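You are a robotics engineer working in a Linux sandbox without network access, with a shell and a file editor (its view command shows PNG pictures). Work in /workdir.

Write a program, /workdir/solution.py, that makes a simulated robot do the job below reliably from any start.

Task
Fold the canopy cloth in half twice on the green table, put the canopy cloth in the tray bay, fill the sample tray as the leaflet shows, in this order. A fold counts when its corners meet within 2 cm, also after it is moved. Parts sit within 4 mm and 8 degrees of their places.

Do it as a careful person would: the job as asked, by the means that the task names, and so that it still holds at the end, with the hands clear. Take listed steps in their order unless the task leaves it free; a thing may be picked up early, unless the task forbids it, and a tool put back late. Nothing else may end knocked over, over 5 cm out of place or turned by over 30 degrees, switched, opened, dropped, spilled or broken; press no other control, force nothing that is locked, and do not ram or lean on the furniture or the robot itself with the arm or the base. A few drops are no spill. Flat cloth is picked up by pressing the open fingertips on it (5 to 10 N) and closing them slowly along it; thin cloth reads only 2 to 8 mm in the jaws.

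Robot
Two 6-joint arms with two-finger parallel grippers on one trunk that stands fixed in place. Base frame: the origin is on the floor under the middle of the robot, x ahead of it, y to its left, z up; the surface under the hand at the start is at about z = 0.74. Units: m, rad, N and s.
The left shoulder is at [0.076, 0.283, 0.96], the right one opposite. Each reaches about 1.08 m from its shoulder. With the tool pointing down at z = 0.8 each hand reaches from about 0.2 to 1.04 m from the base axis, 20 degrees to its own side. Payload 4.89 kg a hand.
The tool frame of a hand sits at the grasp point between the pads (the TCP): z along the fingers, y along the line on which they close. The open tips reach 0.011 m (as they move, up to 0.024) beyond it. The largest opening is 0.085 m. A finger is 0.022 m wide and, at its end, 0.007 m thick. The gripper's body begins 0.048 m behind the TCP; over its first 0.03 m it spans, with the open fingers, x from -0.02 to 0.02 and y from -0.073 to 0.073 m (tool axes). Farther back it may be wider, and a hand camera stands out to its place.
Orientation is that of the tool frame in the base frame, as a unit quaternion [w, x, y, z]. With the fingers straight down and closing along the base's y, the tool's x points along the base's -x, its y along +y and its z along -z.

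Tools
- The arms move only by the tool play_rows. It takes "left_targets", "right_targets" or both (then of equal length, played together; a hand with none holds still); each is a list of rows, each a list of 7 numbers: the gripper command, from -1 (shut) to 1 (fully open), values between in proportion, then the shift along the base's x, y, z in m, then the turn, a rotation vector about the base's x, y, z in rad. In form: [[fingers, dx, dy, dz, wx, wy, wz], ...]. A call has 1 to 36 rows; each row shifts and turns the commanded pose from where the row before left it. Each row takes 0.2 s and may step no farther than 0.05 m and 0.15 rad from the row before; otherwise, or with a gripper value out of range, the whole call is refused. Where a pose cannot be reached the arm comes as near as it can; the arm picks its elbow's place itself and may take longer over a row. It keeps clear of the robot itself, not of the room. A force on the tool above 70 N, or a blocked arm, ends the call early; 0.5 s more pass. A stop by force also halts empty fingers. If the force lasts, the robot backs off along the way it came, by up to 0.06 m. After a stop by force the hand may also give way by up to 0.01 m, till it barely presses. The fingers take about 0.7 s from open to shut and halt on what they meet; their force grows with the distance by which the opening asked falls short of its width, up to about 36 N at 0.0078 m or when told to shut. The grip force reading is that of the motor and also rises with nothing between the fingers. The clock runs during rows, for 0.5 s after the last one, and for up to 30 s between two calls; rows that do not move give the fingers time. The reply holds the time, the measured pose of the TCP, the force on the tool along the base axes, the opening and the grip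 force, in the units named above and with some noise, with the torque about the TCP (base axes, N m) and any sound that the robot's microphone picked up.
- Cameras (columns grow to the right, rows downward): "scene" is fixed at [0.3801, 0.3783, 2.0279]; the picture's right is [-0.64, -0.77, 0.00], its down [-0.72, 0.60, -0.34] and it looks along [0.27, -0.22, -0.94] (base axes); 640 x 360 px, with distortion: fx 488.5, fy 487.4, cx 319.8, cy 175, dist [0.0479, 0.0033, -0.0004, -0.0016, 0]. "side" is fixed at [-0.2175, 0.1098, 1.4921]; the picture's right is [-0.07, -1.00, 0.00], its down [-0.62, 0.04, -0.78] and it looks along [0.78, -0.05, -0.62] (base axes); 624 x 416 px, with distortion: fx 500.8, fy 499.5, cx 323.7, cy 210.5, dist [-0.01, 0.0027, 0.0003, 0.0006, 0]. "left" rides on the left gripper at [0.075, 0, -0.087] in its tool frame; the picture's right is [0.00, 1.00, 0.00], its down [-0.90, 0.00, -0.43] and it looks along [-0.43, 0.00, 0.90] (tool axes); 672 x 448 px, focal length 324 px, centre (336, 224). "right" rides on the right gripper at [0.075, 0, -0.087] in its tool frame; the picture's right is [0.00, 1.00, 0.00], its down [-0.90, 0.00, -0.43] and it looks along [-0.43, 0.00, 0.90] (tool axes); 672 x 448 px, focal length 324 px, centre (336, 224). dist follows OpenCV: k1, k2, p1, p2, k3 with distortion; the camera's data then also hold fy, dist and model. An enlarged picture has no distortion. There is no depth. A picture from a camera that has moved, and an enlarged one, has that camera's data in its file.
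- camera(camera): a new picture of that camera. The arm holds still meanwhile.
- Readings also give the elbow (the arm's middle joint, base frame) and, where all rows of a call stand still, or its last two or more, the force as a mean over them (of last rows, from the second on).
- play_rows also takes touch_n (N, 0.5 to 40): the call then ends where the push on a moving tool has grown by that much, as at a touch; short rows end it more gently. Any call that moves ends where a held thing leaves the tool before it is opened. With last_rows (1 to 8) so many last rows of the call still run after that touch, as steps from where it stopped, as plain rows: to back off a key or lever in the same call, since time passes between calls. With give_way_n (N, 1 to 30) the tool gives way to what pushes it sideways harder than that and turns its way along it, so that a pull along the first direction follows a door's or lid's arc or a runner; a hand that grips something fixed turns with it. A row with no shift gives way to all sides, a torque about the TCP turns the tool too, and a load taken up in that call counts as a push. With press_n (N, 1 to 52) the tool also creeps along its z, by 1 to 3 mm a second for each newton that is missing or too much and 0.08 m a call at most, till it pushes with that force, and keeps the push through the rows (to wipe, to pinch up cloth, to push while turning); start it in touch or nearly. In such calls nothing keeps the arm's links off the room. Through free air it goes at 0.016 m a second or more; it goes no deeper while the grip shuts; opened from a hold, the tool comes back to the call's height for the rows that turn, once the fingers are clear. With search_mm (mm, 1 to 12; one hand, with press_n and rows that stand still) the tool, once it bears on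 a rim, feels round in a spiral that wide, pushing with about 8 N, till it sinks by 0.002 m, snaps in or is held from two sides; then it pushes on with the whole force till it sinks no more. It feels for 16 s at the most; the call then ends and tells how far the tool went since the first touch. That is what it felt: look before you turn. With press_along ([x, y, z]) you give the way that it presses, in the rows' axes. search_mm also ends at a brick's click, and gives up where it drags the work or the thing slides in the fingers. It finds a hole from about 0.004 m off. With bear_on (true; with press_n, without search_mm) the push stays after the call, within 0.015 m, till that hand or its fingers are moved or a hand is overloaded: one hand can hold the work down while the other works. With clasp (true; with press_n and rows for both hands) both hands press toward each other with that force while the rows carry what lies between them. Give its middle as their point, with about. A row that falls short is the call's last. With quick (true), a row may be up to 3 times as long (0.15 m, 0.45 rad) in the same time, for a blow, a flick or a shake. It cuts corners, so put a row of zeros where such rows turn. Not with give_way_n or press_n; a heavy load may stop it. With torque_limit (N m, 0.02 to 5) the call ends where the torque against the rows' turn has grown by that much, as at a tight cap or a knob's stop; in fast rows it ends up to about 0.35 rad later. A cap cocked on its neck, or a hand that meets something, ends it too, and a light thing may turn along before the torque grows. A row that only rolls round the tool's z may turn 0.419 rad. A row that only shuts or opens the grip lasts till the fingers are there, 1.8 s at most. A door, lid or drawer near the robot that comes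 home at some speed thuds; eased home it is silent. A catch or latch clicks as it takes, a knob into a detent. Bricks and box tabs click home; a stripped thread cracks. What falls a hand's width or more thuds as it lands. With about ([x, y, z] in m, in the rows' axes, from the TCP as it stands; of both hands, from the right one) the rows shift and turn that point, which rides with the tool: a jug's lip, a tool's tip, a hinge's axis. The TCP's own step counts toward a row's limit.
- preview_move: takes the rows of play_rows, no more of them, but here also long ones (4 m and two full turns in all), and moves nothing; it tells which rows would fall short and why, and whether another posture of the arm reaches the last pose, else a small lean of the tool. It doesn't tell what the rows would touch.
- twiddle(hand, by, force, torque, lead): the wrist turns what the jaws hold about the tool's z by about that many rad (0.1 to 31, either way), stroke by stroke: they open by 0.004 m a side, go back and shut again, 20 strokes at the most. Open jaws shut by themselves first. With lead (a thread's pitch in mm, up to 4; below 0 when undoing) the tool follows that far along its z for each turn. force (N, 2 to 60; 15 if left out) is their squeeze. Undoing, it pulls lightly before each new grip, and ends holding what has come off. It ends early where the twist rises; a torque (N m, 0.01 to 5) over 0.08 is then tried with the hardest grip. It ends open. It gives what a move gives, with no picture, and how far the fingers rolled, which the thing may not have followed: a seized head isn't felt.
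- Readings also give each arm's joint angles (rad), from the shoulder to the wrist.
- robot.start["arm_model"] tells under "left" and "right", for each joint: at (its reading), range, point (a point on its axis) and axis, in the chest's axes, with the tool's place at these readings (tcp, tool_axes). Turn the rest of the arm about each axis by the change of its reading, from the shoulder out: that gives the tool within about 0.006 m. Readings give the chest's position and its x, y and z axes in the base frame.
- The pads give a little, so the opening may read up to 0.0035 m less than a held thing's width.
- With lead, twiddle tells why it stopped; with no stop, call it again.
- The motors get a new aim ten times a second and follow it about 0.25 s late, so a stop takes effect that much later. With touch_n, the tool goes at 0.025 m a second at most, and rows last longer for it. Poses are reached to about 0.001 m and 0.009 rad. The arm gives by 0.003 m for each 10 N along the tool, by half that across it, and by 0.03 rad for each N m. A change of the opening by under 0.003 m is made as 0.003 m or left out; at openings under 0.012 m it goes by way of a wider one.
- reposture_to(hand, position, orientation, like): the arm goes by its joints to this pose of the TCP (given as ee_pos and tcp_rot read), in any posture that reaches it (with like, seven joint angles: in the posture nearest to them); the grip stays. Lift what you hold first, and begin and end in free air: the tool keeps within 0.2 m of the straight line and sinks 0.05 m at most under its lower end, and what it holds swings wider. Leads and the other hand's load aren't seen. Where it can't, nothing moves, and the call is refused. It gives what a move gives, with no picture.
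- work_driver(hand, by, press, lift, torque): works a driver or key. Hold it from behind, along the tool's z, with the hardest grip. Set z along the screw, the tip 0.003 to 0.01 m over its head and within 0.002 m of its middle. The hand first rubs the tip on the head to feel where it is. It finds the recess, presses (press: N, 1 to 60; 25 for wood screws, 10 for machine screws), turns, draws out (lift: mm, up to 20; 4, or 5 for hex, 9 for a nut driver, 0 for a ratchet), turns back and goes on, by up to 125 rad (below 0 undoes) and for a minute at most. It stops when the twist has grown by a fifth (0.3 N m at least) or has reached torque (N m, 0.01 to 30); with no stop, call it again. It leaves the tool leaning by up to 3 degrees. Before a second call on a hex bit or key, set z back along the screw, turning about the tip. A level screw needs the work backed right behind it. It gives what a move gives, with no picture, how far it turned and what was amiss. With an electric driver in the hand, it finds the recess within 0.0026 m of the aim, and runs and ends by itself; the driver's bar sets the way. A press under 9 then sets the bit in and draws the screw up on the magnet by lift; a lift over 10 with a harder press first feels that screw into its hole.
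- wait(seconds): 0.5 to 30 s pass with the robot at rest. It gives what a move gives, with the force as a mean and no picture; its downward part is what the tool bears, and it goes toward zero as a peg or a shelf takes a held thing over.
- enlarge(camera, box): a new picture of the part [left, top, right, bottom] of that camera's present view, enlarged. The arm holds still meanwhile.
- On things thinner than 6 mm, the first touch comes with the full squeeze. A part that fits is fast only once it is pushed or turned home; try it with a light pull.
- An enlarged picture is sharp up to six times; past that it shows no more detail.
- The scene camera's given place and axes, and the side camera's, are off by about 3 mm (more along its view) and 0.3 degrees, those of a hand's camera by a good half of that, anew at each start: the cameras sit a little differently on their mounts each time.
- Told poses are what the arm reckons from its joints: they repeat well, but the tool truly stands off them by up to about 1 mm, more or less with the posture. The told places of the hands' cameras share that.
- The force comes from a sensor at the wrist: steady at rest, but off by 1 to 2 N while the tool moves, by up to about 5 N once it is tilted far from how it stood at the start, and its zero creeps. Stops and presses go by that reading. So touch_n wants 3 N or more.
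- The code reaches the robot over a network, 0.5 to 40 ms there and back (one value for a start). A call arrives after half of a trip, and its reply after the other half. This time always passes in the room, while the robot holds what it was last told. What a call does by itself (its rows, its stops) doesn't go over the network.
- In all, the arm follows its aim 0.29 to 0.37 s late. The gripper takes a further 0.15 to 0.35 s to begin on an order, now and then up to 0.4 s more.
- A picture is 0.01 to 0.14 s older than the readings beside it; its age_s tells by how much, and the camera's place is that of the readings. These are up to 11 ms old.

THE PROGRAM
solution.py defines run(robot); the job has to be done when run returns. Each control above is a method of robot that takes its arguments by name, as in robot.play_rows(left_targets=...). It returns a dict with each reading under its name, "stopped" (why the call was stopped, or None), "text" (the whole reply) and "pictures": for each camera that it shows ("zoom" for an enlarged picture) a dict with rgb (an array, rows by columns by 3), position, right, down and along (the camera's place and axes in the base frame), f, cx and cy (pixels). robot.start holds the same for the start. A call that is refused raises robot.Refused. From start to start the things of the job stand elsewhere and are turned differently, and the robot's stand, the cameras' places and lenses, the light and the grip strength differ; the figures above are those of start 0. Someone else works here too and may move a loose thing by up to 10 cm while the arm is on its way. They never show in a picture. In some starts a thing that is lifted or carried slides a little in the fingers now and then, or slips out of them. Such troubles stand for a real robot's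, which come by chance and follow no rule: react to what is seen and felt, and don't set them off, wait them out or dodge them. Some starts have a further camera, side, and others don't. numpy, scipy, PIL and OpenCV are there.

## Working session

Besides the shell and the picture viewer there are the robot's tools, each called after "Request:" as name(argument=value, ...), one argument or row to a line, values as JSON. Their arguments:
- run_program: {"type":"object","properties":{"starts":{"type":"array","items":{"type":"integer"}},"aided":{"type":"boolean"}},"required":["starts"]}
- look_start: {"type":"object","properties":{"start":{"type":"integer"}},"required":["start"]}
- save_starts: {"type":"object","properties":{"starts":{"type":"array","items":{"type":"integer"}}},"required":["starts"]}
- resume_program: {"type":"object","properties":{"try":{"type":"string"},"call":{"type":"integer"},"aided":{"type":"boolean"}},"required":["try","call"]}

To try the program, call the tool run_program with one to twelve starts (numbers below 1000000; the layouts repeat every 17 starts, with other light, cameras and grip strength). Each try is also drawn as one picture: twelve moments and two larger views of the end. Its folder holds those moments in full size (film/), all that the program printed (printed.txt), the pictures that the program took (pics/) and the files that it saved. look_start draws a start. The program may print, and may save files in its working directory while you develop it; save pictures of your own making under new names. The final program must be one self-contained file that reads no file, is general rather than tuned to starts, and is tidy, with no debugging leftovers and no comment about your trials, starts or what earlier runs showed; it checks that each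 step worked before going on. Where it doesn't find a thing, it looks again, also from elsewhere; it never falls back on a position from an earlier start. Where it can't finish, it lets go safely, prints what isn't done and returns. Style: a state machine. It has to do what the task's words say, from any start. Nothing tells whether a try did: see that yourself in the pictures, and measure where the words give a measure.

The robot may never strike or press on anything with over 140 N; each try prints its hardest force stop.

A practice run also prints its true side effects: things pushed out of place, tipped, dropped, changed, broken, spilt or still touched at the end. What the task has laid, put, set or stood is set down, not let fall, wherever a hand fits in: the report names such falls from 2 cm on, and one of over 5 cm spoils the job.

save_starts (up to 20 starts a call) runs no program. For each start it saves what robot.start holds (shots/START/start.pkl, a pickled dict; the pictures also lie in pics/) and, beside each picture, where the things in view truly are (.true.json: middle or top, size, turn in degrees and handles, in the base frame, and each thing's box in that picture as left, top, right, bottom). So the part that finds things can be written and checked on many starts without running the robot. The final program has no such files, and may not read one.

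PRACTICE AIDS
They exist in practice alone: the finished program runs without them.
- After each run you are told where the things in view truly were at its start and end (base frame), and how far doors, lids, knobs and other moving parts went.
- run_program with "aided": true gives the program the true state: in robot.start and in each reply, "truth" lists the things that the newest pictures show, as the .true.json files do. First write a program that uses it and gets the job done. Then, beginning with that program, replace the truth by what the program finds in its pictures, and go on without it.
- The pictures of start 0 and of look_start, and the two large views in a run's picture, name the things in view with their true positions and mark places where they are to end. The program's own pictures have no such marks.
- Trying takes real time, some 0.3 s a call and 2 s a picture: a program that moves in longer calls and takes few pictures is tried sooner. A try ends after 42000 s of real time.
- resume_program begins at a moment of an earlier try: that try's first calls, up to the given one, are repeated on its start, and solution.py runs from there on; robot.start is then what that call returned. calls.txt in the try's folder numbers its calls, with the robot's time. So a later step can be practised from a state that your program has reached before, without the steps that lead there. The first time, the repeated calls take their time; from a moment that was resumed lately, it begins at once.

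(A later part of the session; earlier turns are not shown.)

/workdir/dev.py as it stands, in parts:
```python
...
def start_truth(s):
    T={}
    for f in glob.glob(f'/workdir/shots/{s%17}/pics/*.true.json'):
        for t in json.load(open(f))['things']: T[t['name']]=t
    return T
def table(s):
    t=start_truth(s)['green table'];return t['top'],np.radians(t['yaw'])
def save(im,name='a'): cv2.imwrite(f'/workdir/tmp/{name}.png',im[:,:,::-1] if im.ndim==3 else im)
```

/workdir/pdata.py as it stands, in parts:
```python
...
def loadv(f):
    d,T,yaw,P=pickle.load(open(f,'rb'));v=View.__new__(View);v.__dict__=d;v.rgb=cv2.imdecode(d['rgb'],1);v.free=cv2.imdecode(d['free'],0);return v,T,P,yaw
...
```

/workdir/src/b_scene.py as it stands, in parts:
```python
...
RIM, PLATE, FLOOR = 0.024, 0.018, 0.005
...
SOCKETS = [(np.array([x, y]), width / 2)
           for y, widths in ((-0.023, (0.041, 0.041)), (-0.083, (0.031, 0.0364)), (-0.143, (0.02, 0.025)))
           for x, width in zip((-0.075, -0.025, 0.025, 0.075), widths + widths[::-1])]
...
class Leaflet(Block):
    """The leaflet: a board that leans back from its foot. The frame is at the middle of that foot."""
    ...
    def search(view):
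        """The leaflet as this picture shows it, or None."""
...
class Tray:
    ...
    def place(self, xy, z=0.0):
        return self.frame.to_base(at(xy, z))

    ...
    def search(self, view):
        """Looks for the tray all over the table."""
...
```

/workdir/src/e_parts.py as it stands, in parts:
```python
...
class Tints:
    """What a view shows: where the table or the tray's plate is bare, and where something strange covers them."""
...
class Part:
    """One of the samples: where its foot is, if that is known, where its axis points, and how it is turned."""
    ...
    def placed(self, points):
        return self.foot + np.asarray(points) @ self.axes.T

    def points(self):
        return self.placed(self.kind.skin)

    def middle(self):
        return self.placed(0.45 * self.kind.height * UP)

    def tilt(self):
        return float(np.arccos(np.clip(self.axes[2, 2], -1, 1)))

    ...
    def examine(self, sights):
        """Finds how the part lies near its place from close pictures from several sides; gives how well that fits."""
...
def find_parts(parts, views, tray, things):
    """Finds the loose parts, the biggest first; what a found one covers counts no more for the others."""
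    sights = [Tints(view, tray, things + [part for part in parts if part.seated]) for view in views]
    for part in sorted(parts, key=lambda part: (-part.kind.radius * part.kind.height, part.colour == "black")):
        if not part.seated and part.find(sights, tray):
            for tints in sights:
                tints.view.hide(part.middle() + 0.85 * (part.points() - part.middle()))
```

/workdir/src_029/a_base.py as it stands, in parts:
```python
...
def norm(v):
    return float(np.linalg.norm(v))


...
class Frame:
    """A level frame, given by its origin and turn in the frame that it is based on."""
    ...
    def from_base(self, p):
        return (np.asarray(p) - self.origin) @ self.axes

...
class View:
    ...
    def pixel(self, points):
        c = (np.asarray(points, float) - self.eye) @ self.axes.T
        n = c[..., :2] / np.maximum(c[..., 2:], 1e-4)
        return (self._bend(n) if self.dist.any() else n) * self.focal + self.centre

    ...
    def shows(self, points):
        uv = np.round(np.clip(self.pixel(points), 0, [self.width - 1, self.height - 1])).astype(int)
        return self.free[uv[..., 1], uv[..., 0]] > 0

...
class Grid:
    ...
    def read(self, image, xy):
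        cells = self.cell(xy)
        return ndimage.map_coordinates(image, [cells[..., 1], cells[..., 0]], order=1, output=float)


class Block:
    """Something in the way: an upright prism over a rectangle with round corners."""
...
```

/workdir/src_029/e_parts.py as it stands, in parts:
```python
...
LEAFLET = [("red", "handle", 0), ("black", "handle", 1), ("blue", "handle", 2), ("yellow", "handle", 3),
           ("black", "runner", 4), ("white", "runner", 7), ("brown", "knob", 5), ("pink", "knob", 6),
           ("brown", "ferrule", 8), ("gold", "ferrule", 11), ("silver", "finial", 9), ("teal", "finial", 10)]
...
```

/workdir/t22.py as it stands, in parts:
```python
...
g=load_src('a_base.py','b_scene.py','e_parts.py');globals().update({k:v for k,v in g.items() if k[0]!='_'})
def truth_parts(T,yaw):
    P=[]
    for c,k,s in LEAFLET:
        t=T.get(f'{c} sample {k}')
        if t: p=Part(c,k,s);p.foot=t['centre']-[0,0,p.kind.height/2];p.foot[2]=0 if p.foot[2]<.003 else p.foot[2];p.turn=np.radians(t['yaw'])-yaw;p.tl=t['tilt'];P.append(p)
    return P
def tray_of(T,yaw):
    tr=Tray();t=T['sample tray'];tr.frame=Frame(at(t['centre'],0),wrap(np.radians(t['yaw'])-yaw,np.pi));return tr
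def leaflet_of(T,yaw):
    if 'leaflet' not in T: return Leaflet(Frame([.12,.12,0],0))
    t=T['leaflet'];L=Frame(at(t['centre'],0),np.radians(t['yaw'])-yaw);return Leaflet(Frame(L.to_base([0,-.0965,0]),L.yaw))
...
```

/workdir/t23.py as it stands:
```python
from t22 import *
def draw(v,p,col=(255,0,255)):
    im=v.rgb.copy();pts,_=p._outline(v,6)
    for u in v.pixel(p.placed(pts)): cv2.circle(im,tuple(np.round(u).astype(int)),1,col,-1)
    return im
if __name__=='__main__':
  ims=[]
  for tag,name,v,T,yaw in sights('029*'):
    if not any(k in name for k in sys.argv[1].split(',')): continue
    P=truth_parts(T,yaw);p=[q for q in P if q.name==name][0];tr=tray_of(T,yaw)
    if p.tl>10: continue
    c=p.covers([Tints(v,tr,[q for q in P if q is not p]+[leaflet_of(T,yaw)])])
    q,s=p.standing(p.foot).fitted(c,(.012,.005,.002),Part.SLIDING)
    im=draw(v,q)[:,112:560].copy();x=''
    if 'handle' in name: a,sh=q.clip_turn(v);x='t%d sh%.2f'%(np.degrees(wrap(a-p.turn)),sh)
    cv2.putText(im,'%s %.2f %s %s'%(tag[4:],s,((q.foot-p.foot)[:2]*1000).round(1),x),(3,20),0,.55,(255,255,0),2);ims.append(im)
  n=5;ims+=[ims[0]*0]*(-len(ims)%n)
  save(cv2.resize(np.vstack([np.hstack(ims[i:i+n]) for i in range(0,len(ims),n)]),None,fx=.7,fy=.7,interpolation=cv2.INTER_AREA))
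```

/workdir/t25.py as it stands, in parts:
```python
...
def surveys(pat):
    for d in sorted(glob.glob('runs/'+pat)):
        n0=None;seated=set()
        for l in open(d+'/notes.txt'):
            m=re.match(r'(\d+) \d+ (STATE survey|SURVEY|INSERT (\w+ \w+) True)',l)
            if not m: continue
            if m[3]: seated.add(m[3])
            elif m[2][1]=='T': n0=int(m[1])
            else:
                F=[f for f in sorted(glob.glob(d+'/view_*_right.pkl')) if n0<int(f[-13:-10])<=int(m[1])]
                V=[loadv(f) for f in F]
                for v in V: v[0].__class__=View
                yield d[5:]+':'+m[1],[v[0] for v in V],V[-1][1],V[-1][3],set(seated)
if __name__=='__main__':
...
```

```bash
cd /workdir; cat > t26.py <<'E'
from t25 import *
from t23 import draw
import builtins
def mx(*a,**k):
    if len(a)==1 and isinstance(a[0],list) and isinstance(a[0][0],tuple) and isinstance(a[0][0][-1],Part): print(a[0][0][2].name,[(round(s,2),(p.foot*1000).round().astype(int).tolist()) for s,_,p in a[0]])
    return builtins.max(*a,**k)
g['max']=mx
ims=[]
for tag,V,T,yaw,seated in surveys('029*'):
    if tag[9:] not in sys.argv[1:]: continue
    print(tag);TP={p.name:p for p in truth_parts(T,yaw)};tr=tray_of(T,yaw);P=[Part(*s) for s in LEAFLET]
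    for p in P:
        if p.name in seated: p.seated=True;p.foot=tr.place(SOCKETS[p.socket][0],FLOOR)
    of=Part.fitted
    def ft(s,*a):
        r=of(s,*a)
        return r
    find_parts(P,V,tr,[leaflet_of(T,yaw)])
    row=[]
    for v in V[:3]:
        w=copy.copy(v)
        for p in P:
            if p.foot is not None and v.shows(p.foot):
                w.rgb=draw(w,p);cv2.putText(w.rgb,p.name[:3]+p.name.split()[1][:2],tuple(v.pixel(p.foot).astype(int)+[12,0]),0,.4,(255,255,0),1)
        row.append(w.rgb)
    ims.append(np.hstack(row))
save(np.vstack(ims))
E
python3 t26.py 0:27 4:27 6:27
```

```text
029_start0:27
red handle [(1.45, [401, 74, 0]), (1.06, [401, 74, 0]), (0.35, [406, 61, 0])]
blue handle [(1.12, [10, -36, 0]), (0.98, [15, 6, 0]), (0.98, [10, -36, 0]), (0.9, [-8, 34, 0])]
yellow handle [(1.33, [432, -82, 0]), (0.76, [431, -82, 0])]
black handle [(1.26, [512, -76, 0]), (0.49, [450, -318, 0]), (0.87, [486, -216, 0]), (0.5, [512, -69, 0])]
brown knob [(1.58, [549, -315, 0]), (0.71, [402, -267, 0])]
pink knob [(1.49, [385, -1, 0])]
white runner [(1.22, [297, 105, 0]), (1.51, [403, -217, 0]), (1.15, [270, 108, 0]), (0.84, [244, 112, 0])]
black runner [(1.16, [457, -316, 0]), (0.44, [488, -210, 0])]
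brown ferrule [(1.59, [414, -266, 0]), (0.55, [288, 101, 0])]
gold ferrule [(1.26, [431, 204, 0])]
silver finial [(1.2, [285, 103, 0]), (1.08, [274, 107, 0]), (0.98, [425, -165, 0]), (0.86, [238, 107, 0])]
teal finial [(1.6, [495, 106, 0])]
029_start4:27
red handle [(1.43, [477, -81, 0]), (0.93, [477, -81, 0])]
blue handle [(1.51, [538, -194, 0]), (0.98, [538, -194, 0]), (0.3, [512, -169, 0])]
yellow handle [(1.54, [537, -7, 0]), (0.99, [536, -8, 0]), (0.42, [526, -28, 0])]
black handle [(0.43, [371, 53, 0])]
brown knob [(1.65, [387, -221, 0]), (0.62, [457, 107, 0])]
pink knob [(1.46, [488, -273, 0])]
white runner [(1.63, [471, -158, 0]), (0.7, [391, -273, 0])]
brown ferrule [(1.61, [446, 105, 0])]
gold ferrule [(1.39, [405, -167, 0])]
silver finial [(1.05, [381, -272, 0])]
teal finial [(1.65, [460, -8, 0])]
029_start6:27
red handle [(1.12, [377, -123, 0])]
blue handle [(1.65, [447, 163, 0]), (0.81, [440, 140, 0]), (0.57, [452, 176, 0]), (1.04, [447, 163, 0])]
yellow handle [(1.42, [541, -114, 0]), (0.93, [542, -114, 0])]
black handle [(1.2, [433, 31, 0]), (1.08, [433, 31, 0]), (0.29, [447, -72, 0])]
brown knob [(1.56, [410, -222, 0]), (0.53, [499, -315, 0])]
pink knob [(1.57, [503, 63, 0])]
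white runner [(1.55, [313, 99, 0]), (1.5, [400, -321, 0]), (0.67, [468, -157, 0]), (0.49, [317, -115, 18])]
black runner [(0.99, [440, -75, 0])]
brown ferrule [(1.43, [504, -305, 0])]
gold ferrule [(1.39, [513, -184, 0])]
silver finial [(1.26, [397, -319, 0]), (1.06, [453, -158, 0]), (0.59, [321, -121, 18]), (0.63, [306, -148, 18])]
teal finial [(1.62, [388, 94, 0])]
```

View /workdir/tmp/a.png

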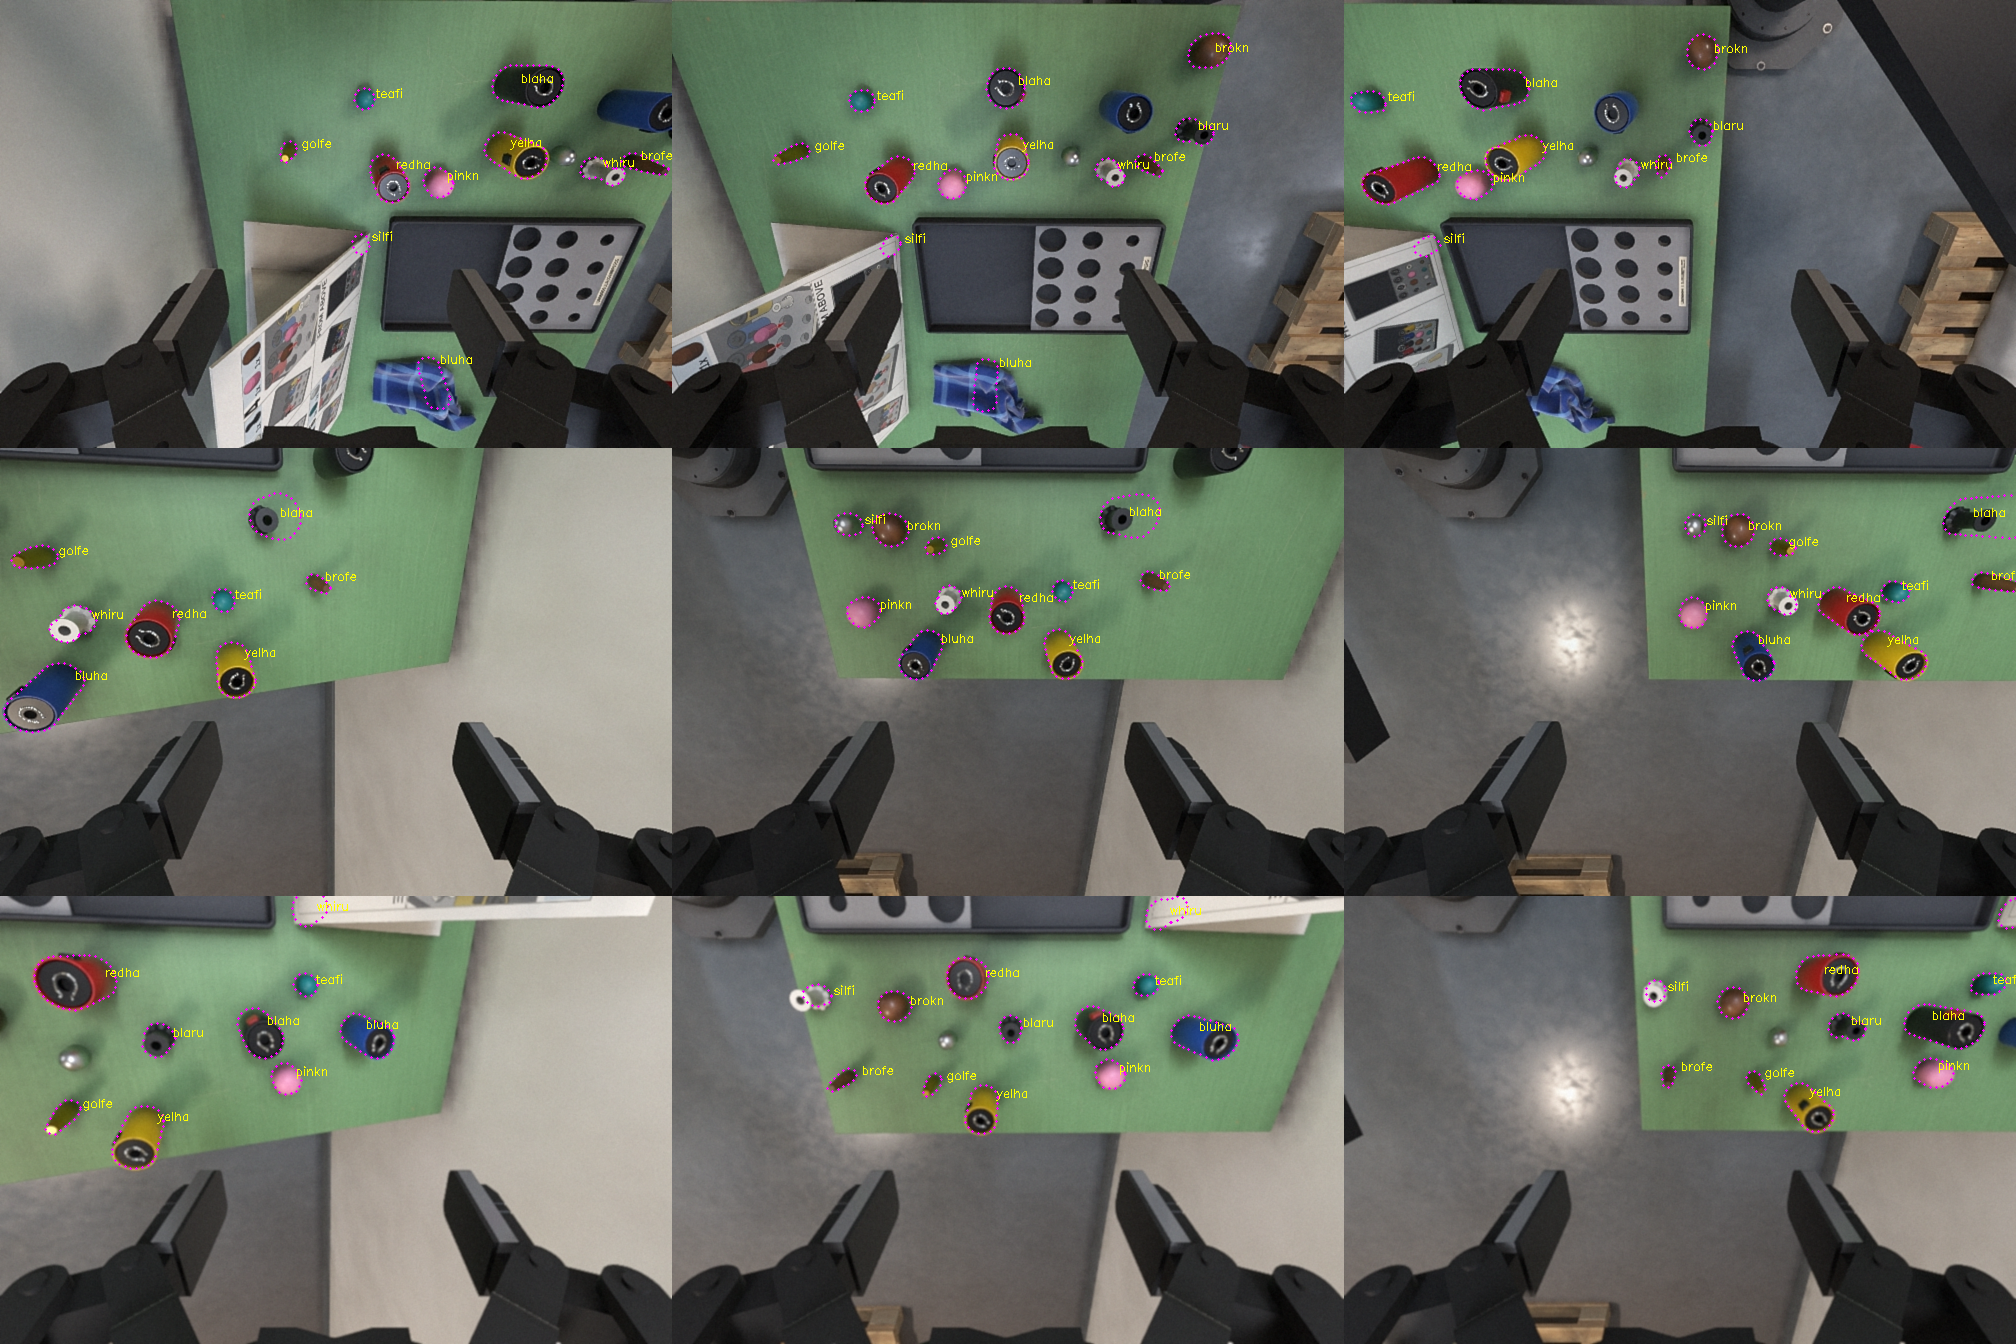

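```bash
cd /workdir; python3 - <<'E'
s=open('t25.py').read()
s=s.replace("yield d[5:]+':'+m[1],[v[0] for v in V],V[-1][1],V[-1][3],set(seated)","""T=V[-1][1];n=int(d.split('start')[1]);F=Frame(*table(n));t=start_truth(n)['leaflet'];T['leaflet']=dict(t,centre=F.from_base(t['centre']))
                C=F.from_base(start_truth(n)['canopy cloth']['corners'])[:,:2];T['cb']=Block((C.min(0)+C.max(0))/2,np.ptp(C,axis=0)+.02,.04)
                yield d[5:]+':'+m[1],[v[0] for v in V],T,V[-1][3],set(seated)""")
s=s.replace("[leaflet_of(T,yaw)])","[leaflet_of(T,yaw),T['cb']])")
open('t25.py','w').write(s)
s=open('t26.py').read()
s=s.replace("[leaflet_of(T,yaw)])","[leaflet_of(T,yaw),T['cb']])")
open('t26.py','w').write(s)
E
python3 t25.py '029_start[034]' > tmp/o1 & python3 t25.py '029_start[156]*' > tmp/o2; wait; cat tmp/o1 tmp/o2;  python3 t26.py 0:188 4:226 6:210
```

```text
Traceback (most recent call last):
  File "/workdir/t25.py", line 20, in <module>
    for tag,V,T,yaw,seated in surveys(sys.argv[1]):
                              ~~~~~~~^^^^^^^^^^^^^
  File "/workdir/t25.py", line 15, in surveys
    T=V[-1][1];n=int(d.split('start')[1]);F=Frame(*table(n));t=start_truth(n)['leaflet'];T['leaflet']=dict(t,centre=F.from_base(t['centre']))
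                                                               ~~~~~~~~~~~~~~^^^^^^^^^^^
KeyError: 'leaflet'
Traceback (most recent call last):
  File "/workdir/t25.py", line 20, in <module>
    for tag,V,T,yaw,seated in surveys(sys.argv[1]):
                              ~~~~~~~^^^^^^^^^^^^^
  File "/workdir/t25.py", line 15, in surveys
    T=V[-1][1];n=int(d.split('start')[1]);F=Frame(*table(n));t=start_truth(n)['leaflet'];T['leaflet']=dict(t,centre=F.from_base(t['centre']))
                                                               ~~~~~~~~~~~~~~^^^^^^^^^^^
KeyError: 'leaflet'
Traceback (most recent call last):
  File "/workdir/t26.py", line 9, in <module>
    for tag,V,T,yaw,seated in surveys('029*'):
                              ~~~~~~~^^^^^^^^
  File "/workdir/t25.py", line 15, in surveys
    T=V[-1][1];n=int(d.split('start')[1]);F=Frame(*table(n));t=start_truth(n)['leaflet'];T['leaflet']=dict(t,centre=F.from_base(t['centre']))
                                                               ~~~~~~~~~~~~~~^^^^^^^^^^^
KeyError: 'leaflet'
```

```bash
cd /workdir; ls runs/029_start0/view_00*; python3 - <<'E'
s=open('t25.py').read()
s=s.replace("t=start_truth(n)['leaflet'];T['leaflet']=dict(t,centre=F.from_base(t['centre']))","v0=loadv(sorted(glob.glob(d+'/view_*_left.pkl'))[1])[0];v0.__class__=View;T['L']=Leaflet.search(v0)")
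s=s.replace("leaflet_of(T,yaw)","T['L']")
open('t25.py','w').write(s)
s=open('t26.py').read()
s=s.replace("leaflet_of(T,yaw)","T['L']")
open('t26.py','w').write(s)
E
python3 t25.py '029_start[034]' > tmp/o1 & python3 t25.py '029_start[156]*' > tmp/o2; wait; cat tmp/o1 tmp/o2;  python3 t26.py 0:188 4:226 6:210
```

```text
runs/029_start0/view_003_left.pkl
runs/029_start0/view_004_left.pkl
runs/029_start0/view_006_left.pkl
runs/029_start0/view_008_left.pkl
029_start0:27 3 3s reha:3 blha:2 blha:1 yeha:2 blru:4 whru:4 brkn:3 pikn:2 brfe:2 gofe:1 sifi:2 tefi:1
029_start0:188 6 3s brfe:22L gofe:2 sifi:2 tefi:2
029_start3:27 3 5s reha:1 blha:1 blha:1 yeha:1 blru:2 whru:2 brkn:2 pikn:2 brfe:1 gofe:1 sifi:2 tefi:0
029_start3:197 3 1s sifi:2 tefi:0
029_start4:27 3 2s reha:2 blha:3 blha:2 yeha:0 blru:2 whru:2 brkn:1 pikn:2 brfe:2 gofe:0 sifi:1 tefi:1
029_start4:51 3 2s blha:3 blha:2 yeha:0 blru:2 whru:2 brkn:1 pikn:2 brfe:2 gofe:0 sifi:1 tefi:1
029_start4:122 3 1s blru:2 whru:2 brkn:1 pikn:2 brfe:2 gofe:1 sifi:2 tefi:1
029_start4:226 6 2s brfe:18L gofe:1 sifi:2 tefi:1
029_start10:27 3 2s reha:1 blha:1 blha:2 yeha:1 blru:1 whru:2 brkn:1 pikn:1 brfe:1 gofe:2 sifi:2 tefi:2
029_start10:120 3 2s yeha:1 blru:1 whru:2 brkn:1 pikn:1 brfe:1 gofe:1 sifi:1 tefi:1
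029_start5:27 3 4s reha:2 blha:1 blha:1 yeha:1 blru:1 whru:2 brkn:2 pikn:2 brfe:3 gofe:3 sifi:1 tefi:2
029_start6:27 3 4s reha:2 blha:1 blha:2 yeha:1 blru:2 whru:3 brkn:2 pikn:2 brfe:2 gofe:1 sifi:1 tefi:1
029_start6:57 3 3s blha:1 blha:2 yeha:1 blru:2 whru:3 brkn:1 pikn:2 brfe:1 gofe:2 sifi:1 tefi:1
029_start6:210 3 1s pikn:4L brfe:1 gofe:2 sifi:1 tefi:1
029_start6:267 3 1s sifi:1 tefi:1
029_start0:188
brown ferrule [(1.18, [282, -268, 18]), (1.03, [328, -270, 18]), (0.21, [-298, 244, 0]), (0.19, [-294, 267, 0])]
gold ferrule [(1.08, [430, 204, 0])]
silver finial [(1.03, [424, -165, 0]), (0.16, [586, 342, 0])]
teal finial [(1.6, [494, 105, 0])]
029_start4:226
brown ferrule [(0.95, [-64, -282, 0]), (0.65, [-95, -293, 0]), (0.45, [-48, -282, 0])]
gold ferrule [(1.35, [405, -167, 0])]
silver finial [(1.06, [381, -273, 0])]
teal finial [(1.64, [460, -7, 0])]
029_start6:210
pink knob [(1.23, [424, -336, 0])]
brown ferrule [(1.46, [504, -304, 0])]
gold ferrule [(1.43, [513, -185, 0])]
silver finial [(1.07, [452, -158, 0]), (0.26, [593, 342, 0])]
teal finial [(1.58, [389, 94, 0])]
```

```bash
cd /workdir
cat > t27.py <<'E'
from t25 import *
from t23 import draw
ims=[]
for tag,V,T,yaw,seated in surveys('029*'):
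    if tag[9:] not in ('0:188','4:226','6:210'): continue
    TP={p.name:p for p in truth_parts(T,yaw)};tr=tray_of(T,yaw);P=[Part(*s) for s in LEAFLET]
    for p in P:
        if p.name in seated: p.seated=True;p.foot=tr.place(SOCKETS[p.socket][0],FLOOR)
    find_parts(P,V,tr,[T['L'],T['cb']])
    p=[p for p in P if TP[p.name].tl>10][0]
    if tag[9:]!='0:188':
        v=loadv('runs/%s/view_%s_right.pkl'%(tag.split(':')[0],{'4':229,'6':213}[tag[9]]))[0];v.__class__=View;V=V+[v]
    V=[v for v in V if v.shows(p.middle())]
    t0=time.time();s=p.examine([Tints(v,tr,[q for q in P if q is not p]+[T['L']]) for v in V])
    t=T[p.name.replace(' ',' sample ')]
    print(tag,p.name,len(V),'%.1fs'%(time.time()-t0),'score %.2f'%s,'tilt',np.degrees(p.tilt()).round(),t['tilt'],'axis',p.axes[:,2],'mid',p.placed([0,0,p.kind.height/2]),t['centre'],'low',p.points()[:,2].min().round(4))
    row=[]
    for v in V:
        u=v.pixel(p.middle());h=int(v.focal[0]/np.linalg.norm(p.middle()-v.eye)*.045)
        k=300/(2*h);w=copy.copy(v);M=np.array([[k,0,150-k*u[0]],[0,k,150-k*u[1]]]);w.rgb=cv2.warpAffine(v.rgb,M,(300,300),flags=cv2.INTER_CUBIC);w.focal=v.focal*k;w.centre=v.centre*k+M[:,2]
        row.append(draw(w,p))
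    ims.append(np.hstack(row+[row[0]*0]*(6-len(row))))
save(np.vstack(ims))
E
python3 t27.py
```

```text
029_start0:188 brown ferrule 5 1.6s score 0.68 tilt 88.0 86 axis [0.999 0.035 0.041] mid [ 0.302 -0.267  0.027] [ 0.304 -0.267  0.028] low 0.0163
029_start4:226 brown ferrule 3 0.9s score 0.74 tilt 99.0 94 axis [-0.987 -0.06  -0.149] mid [-0.079 -0.289  0.008] [-0.08  -0.289  0.007] low -0.001
029_start6:210 pink knob 3 0.9s score 0.64 tilt 88.0 92 axis [-0.94   0.34   0.042] mid [ 0.421 -0.332  0.019] [ 0.423 -0.333  0.016] low 0.0009
```

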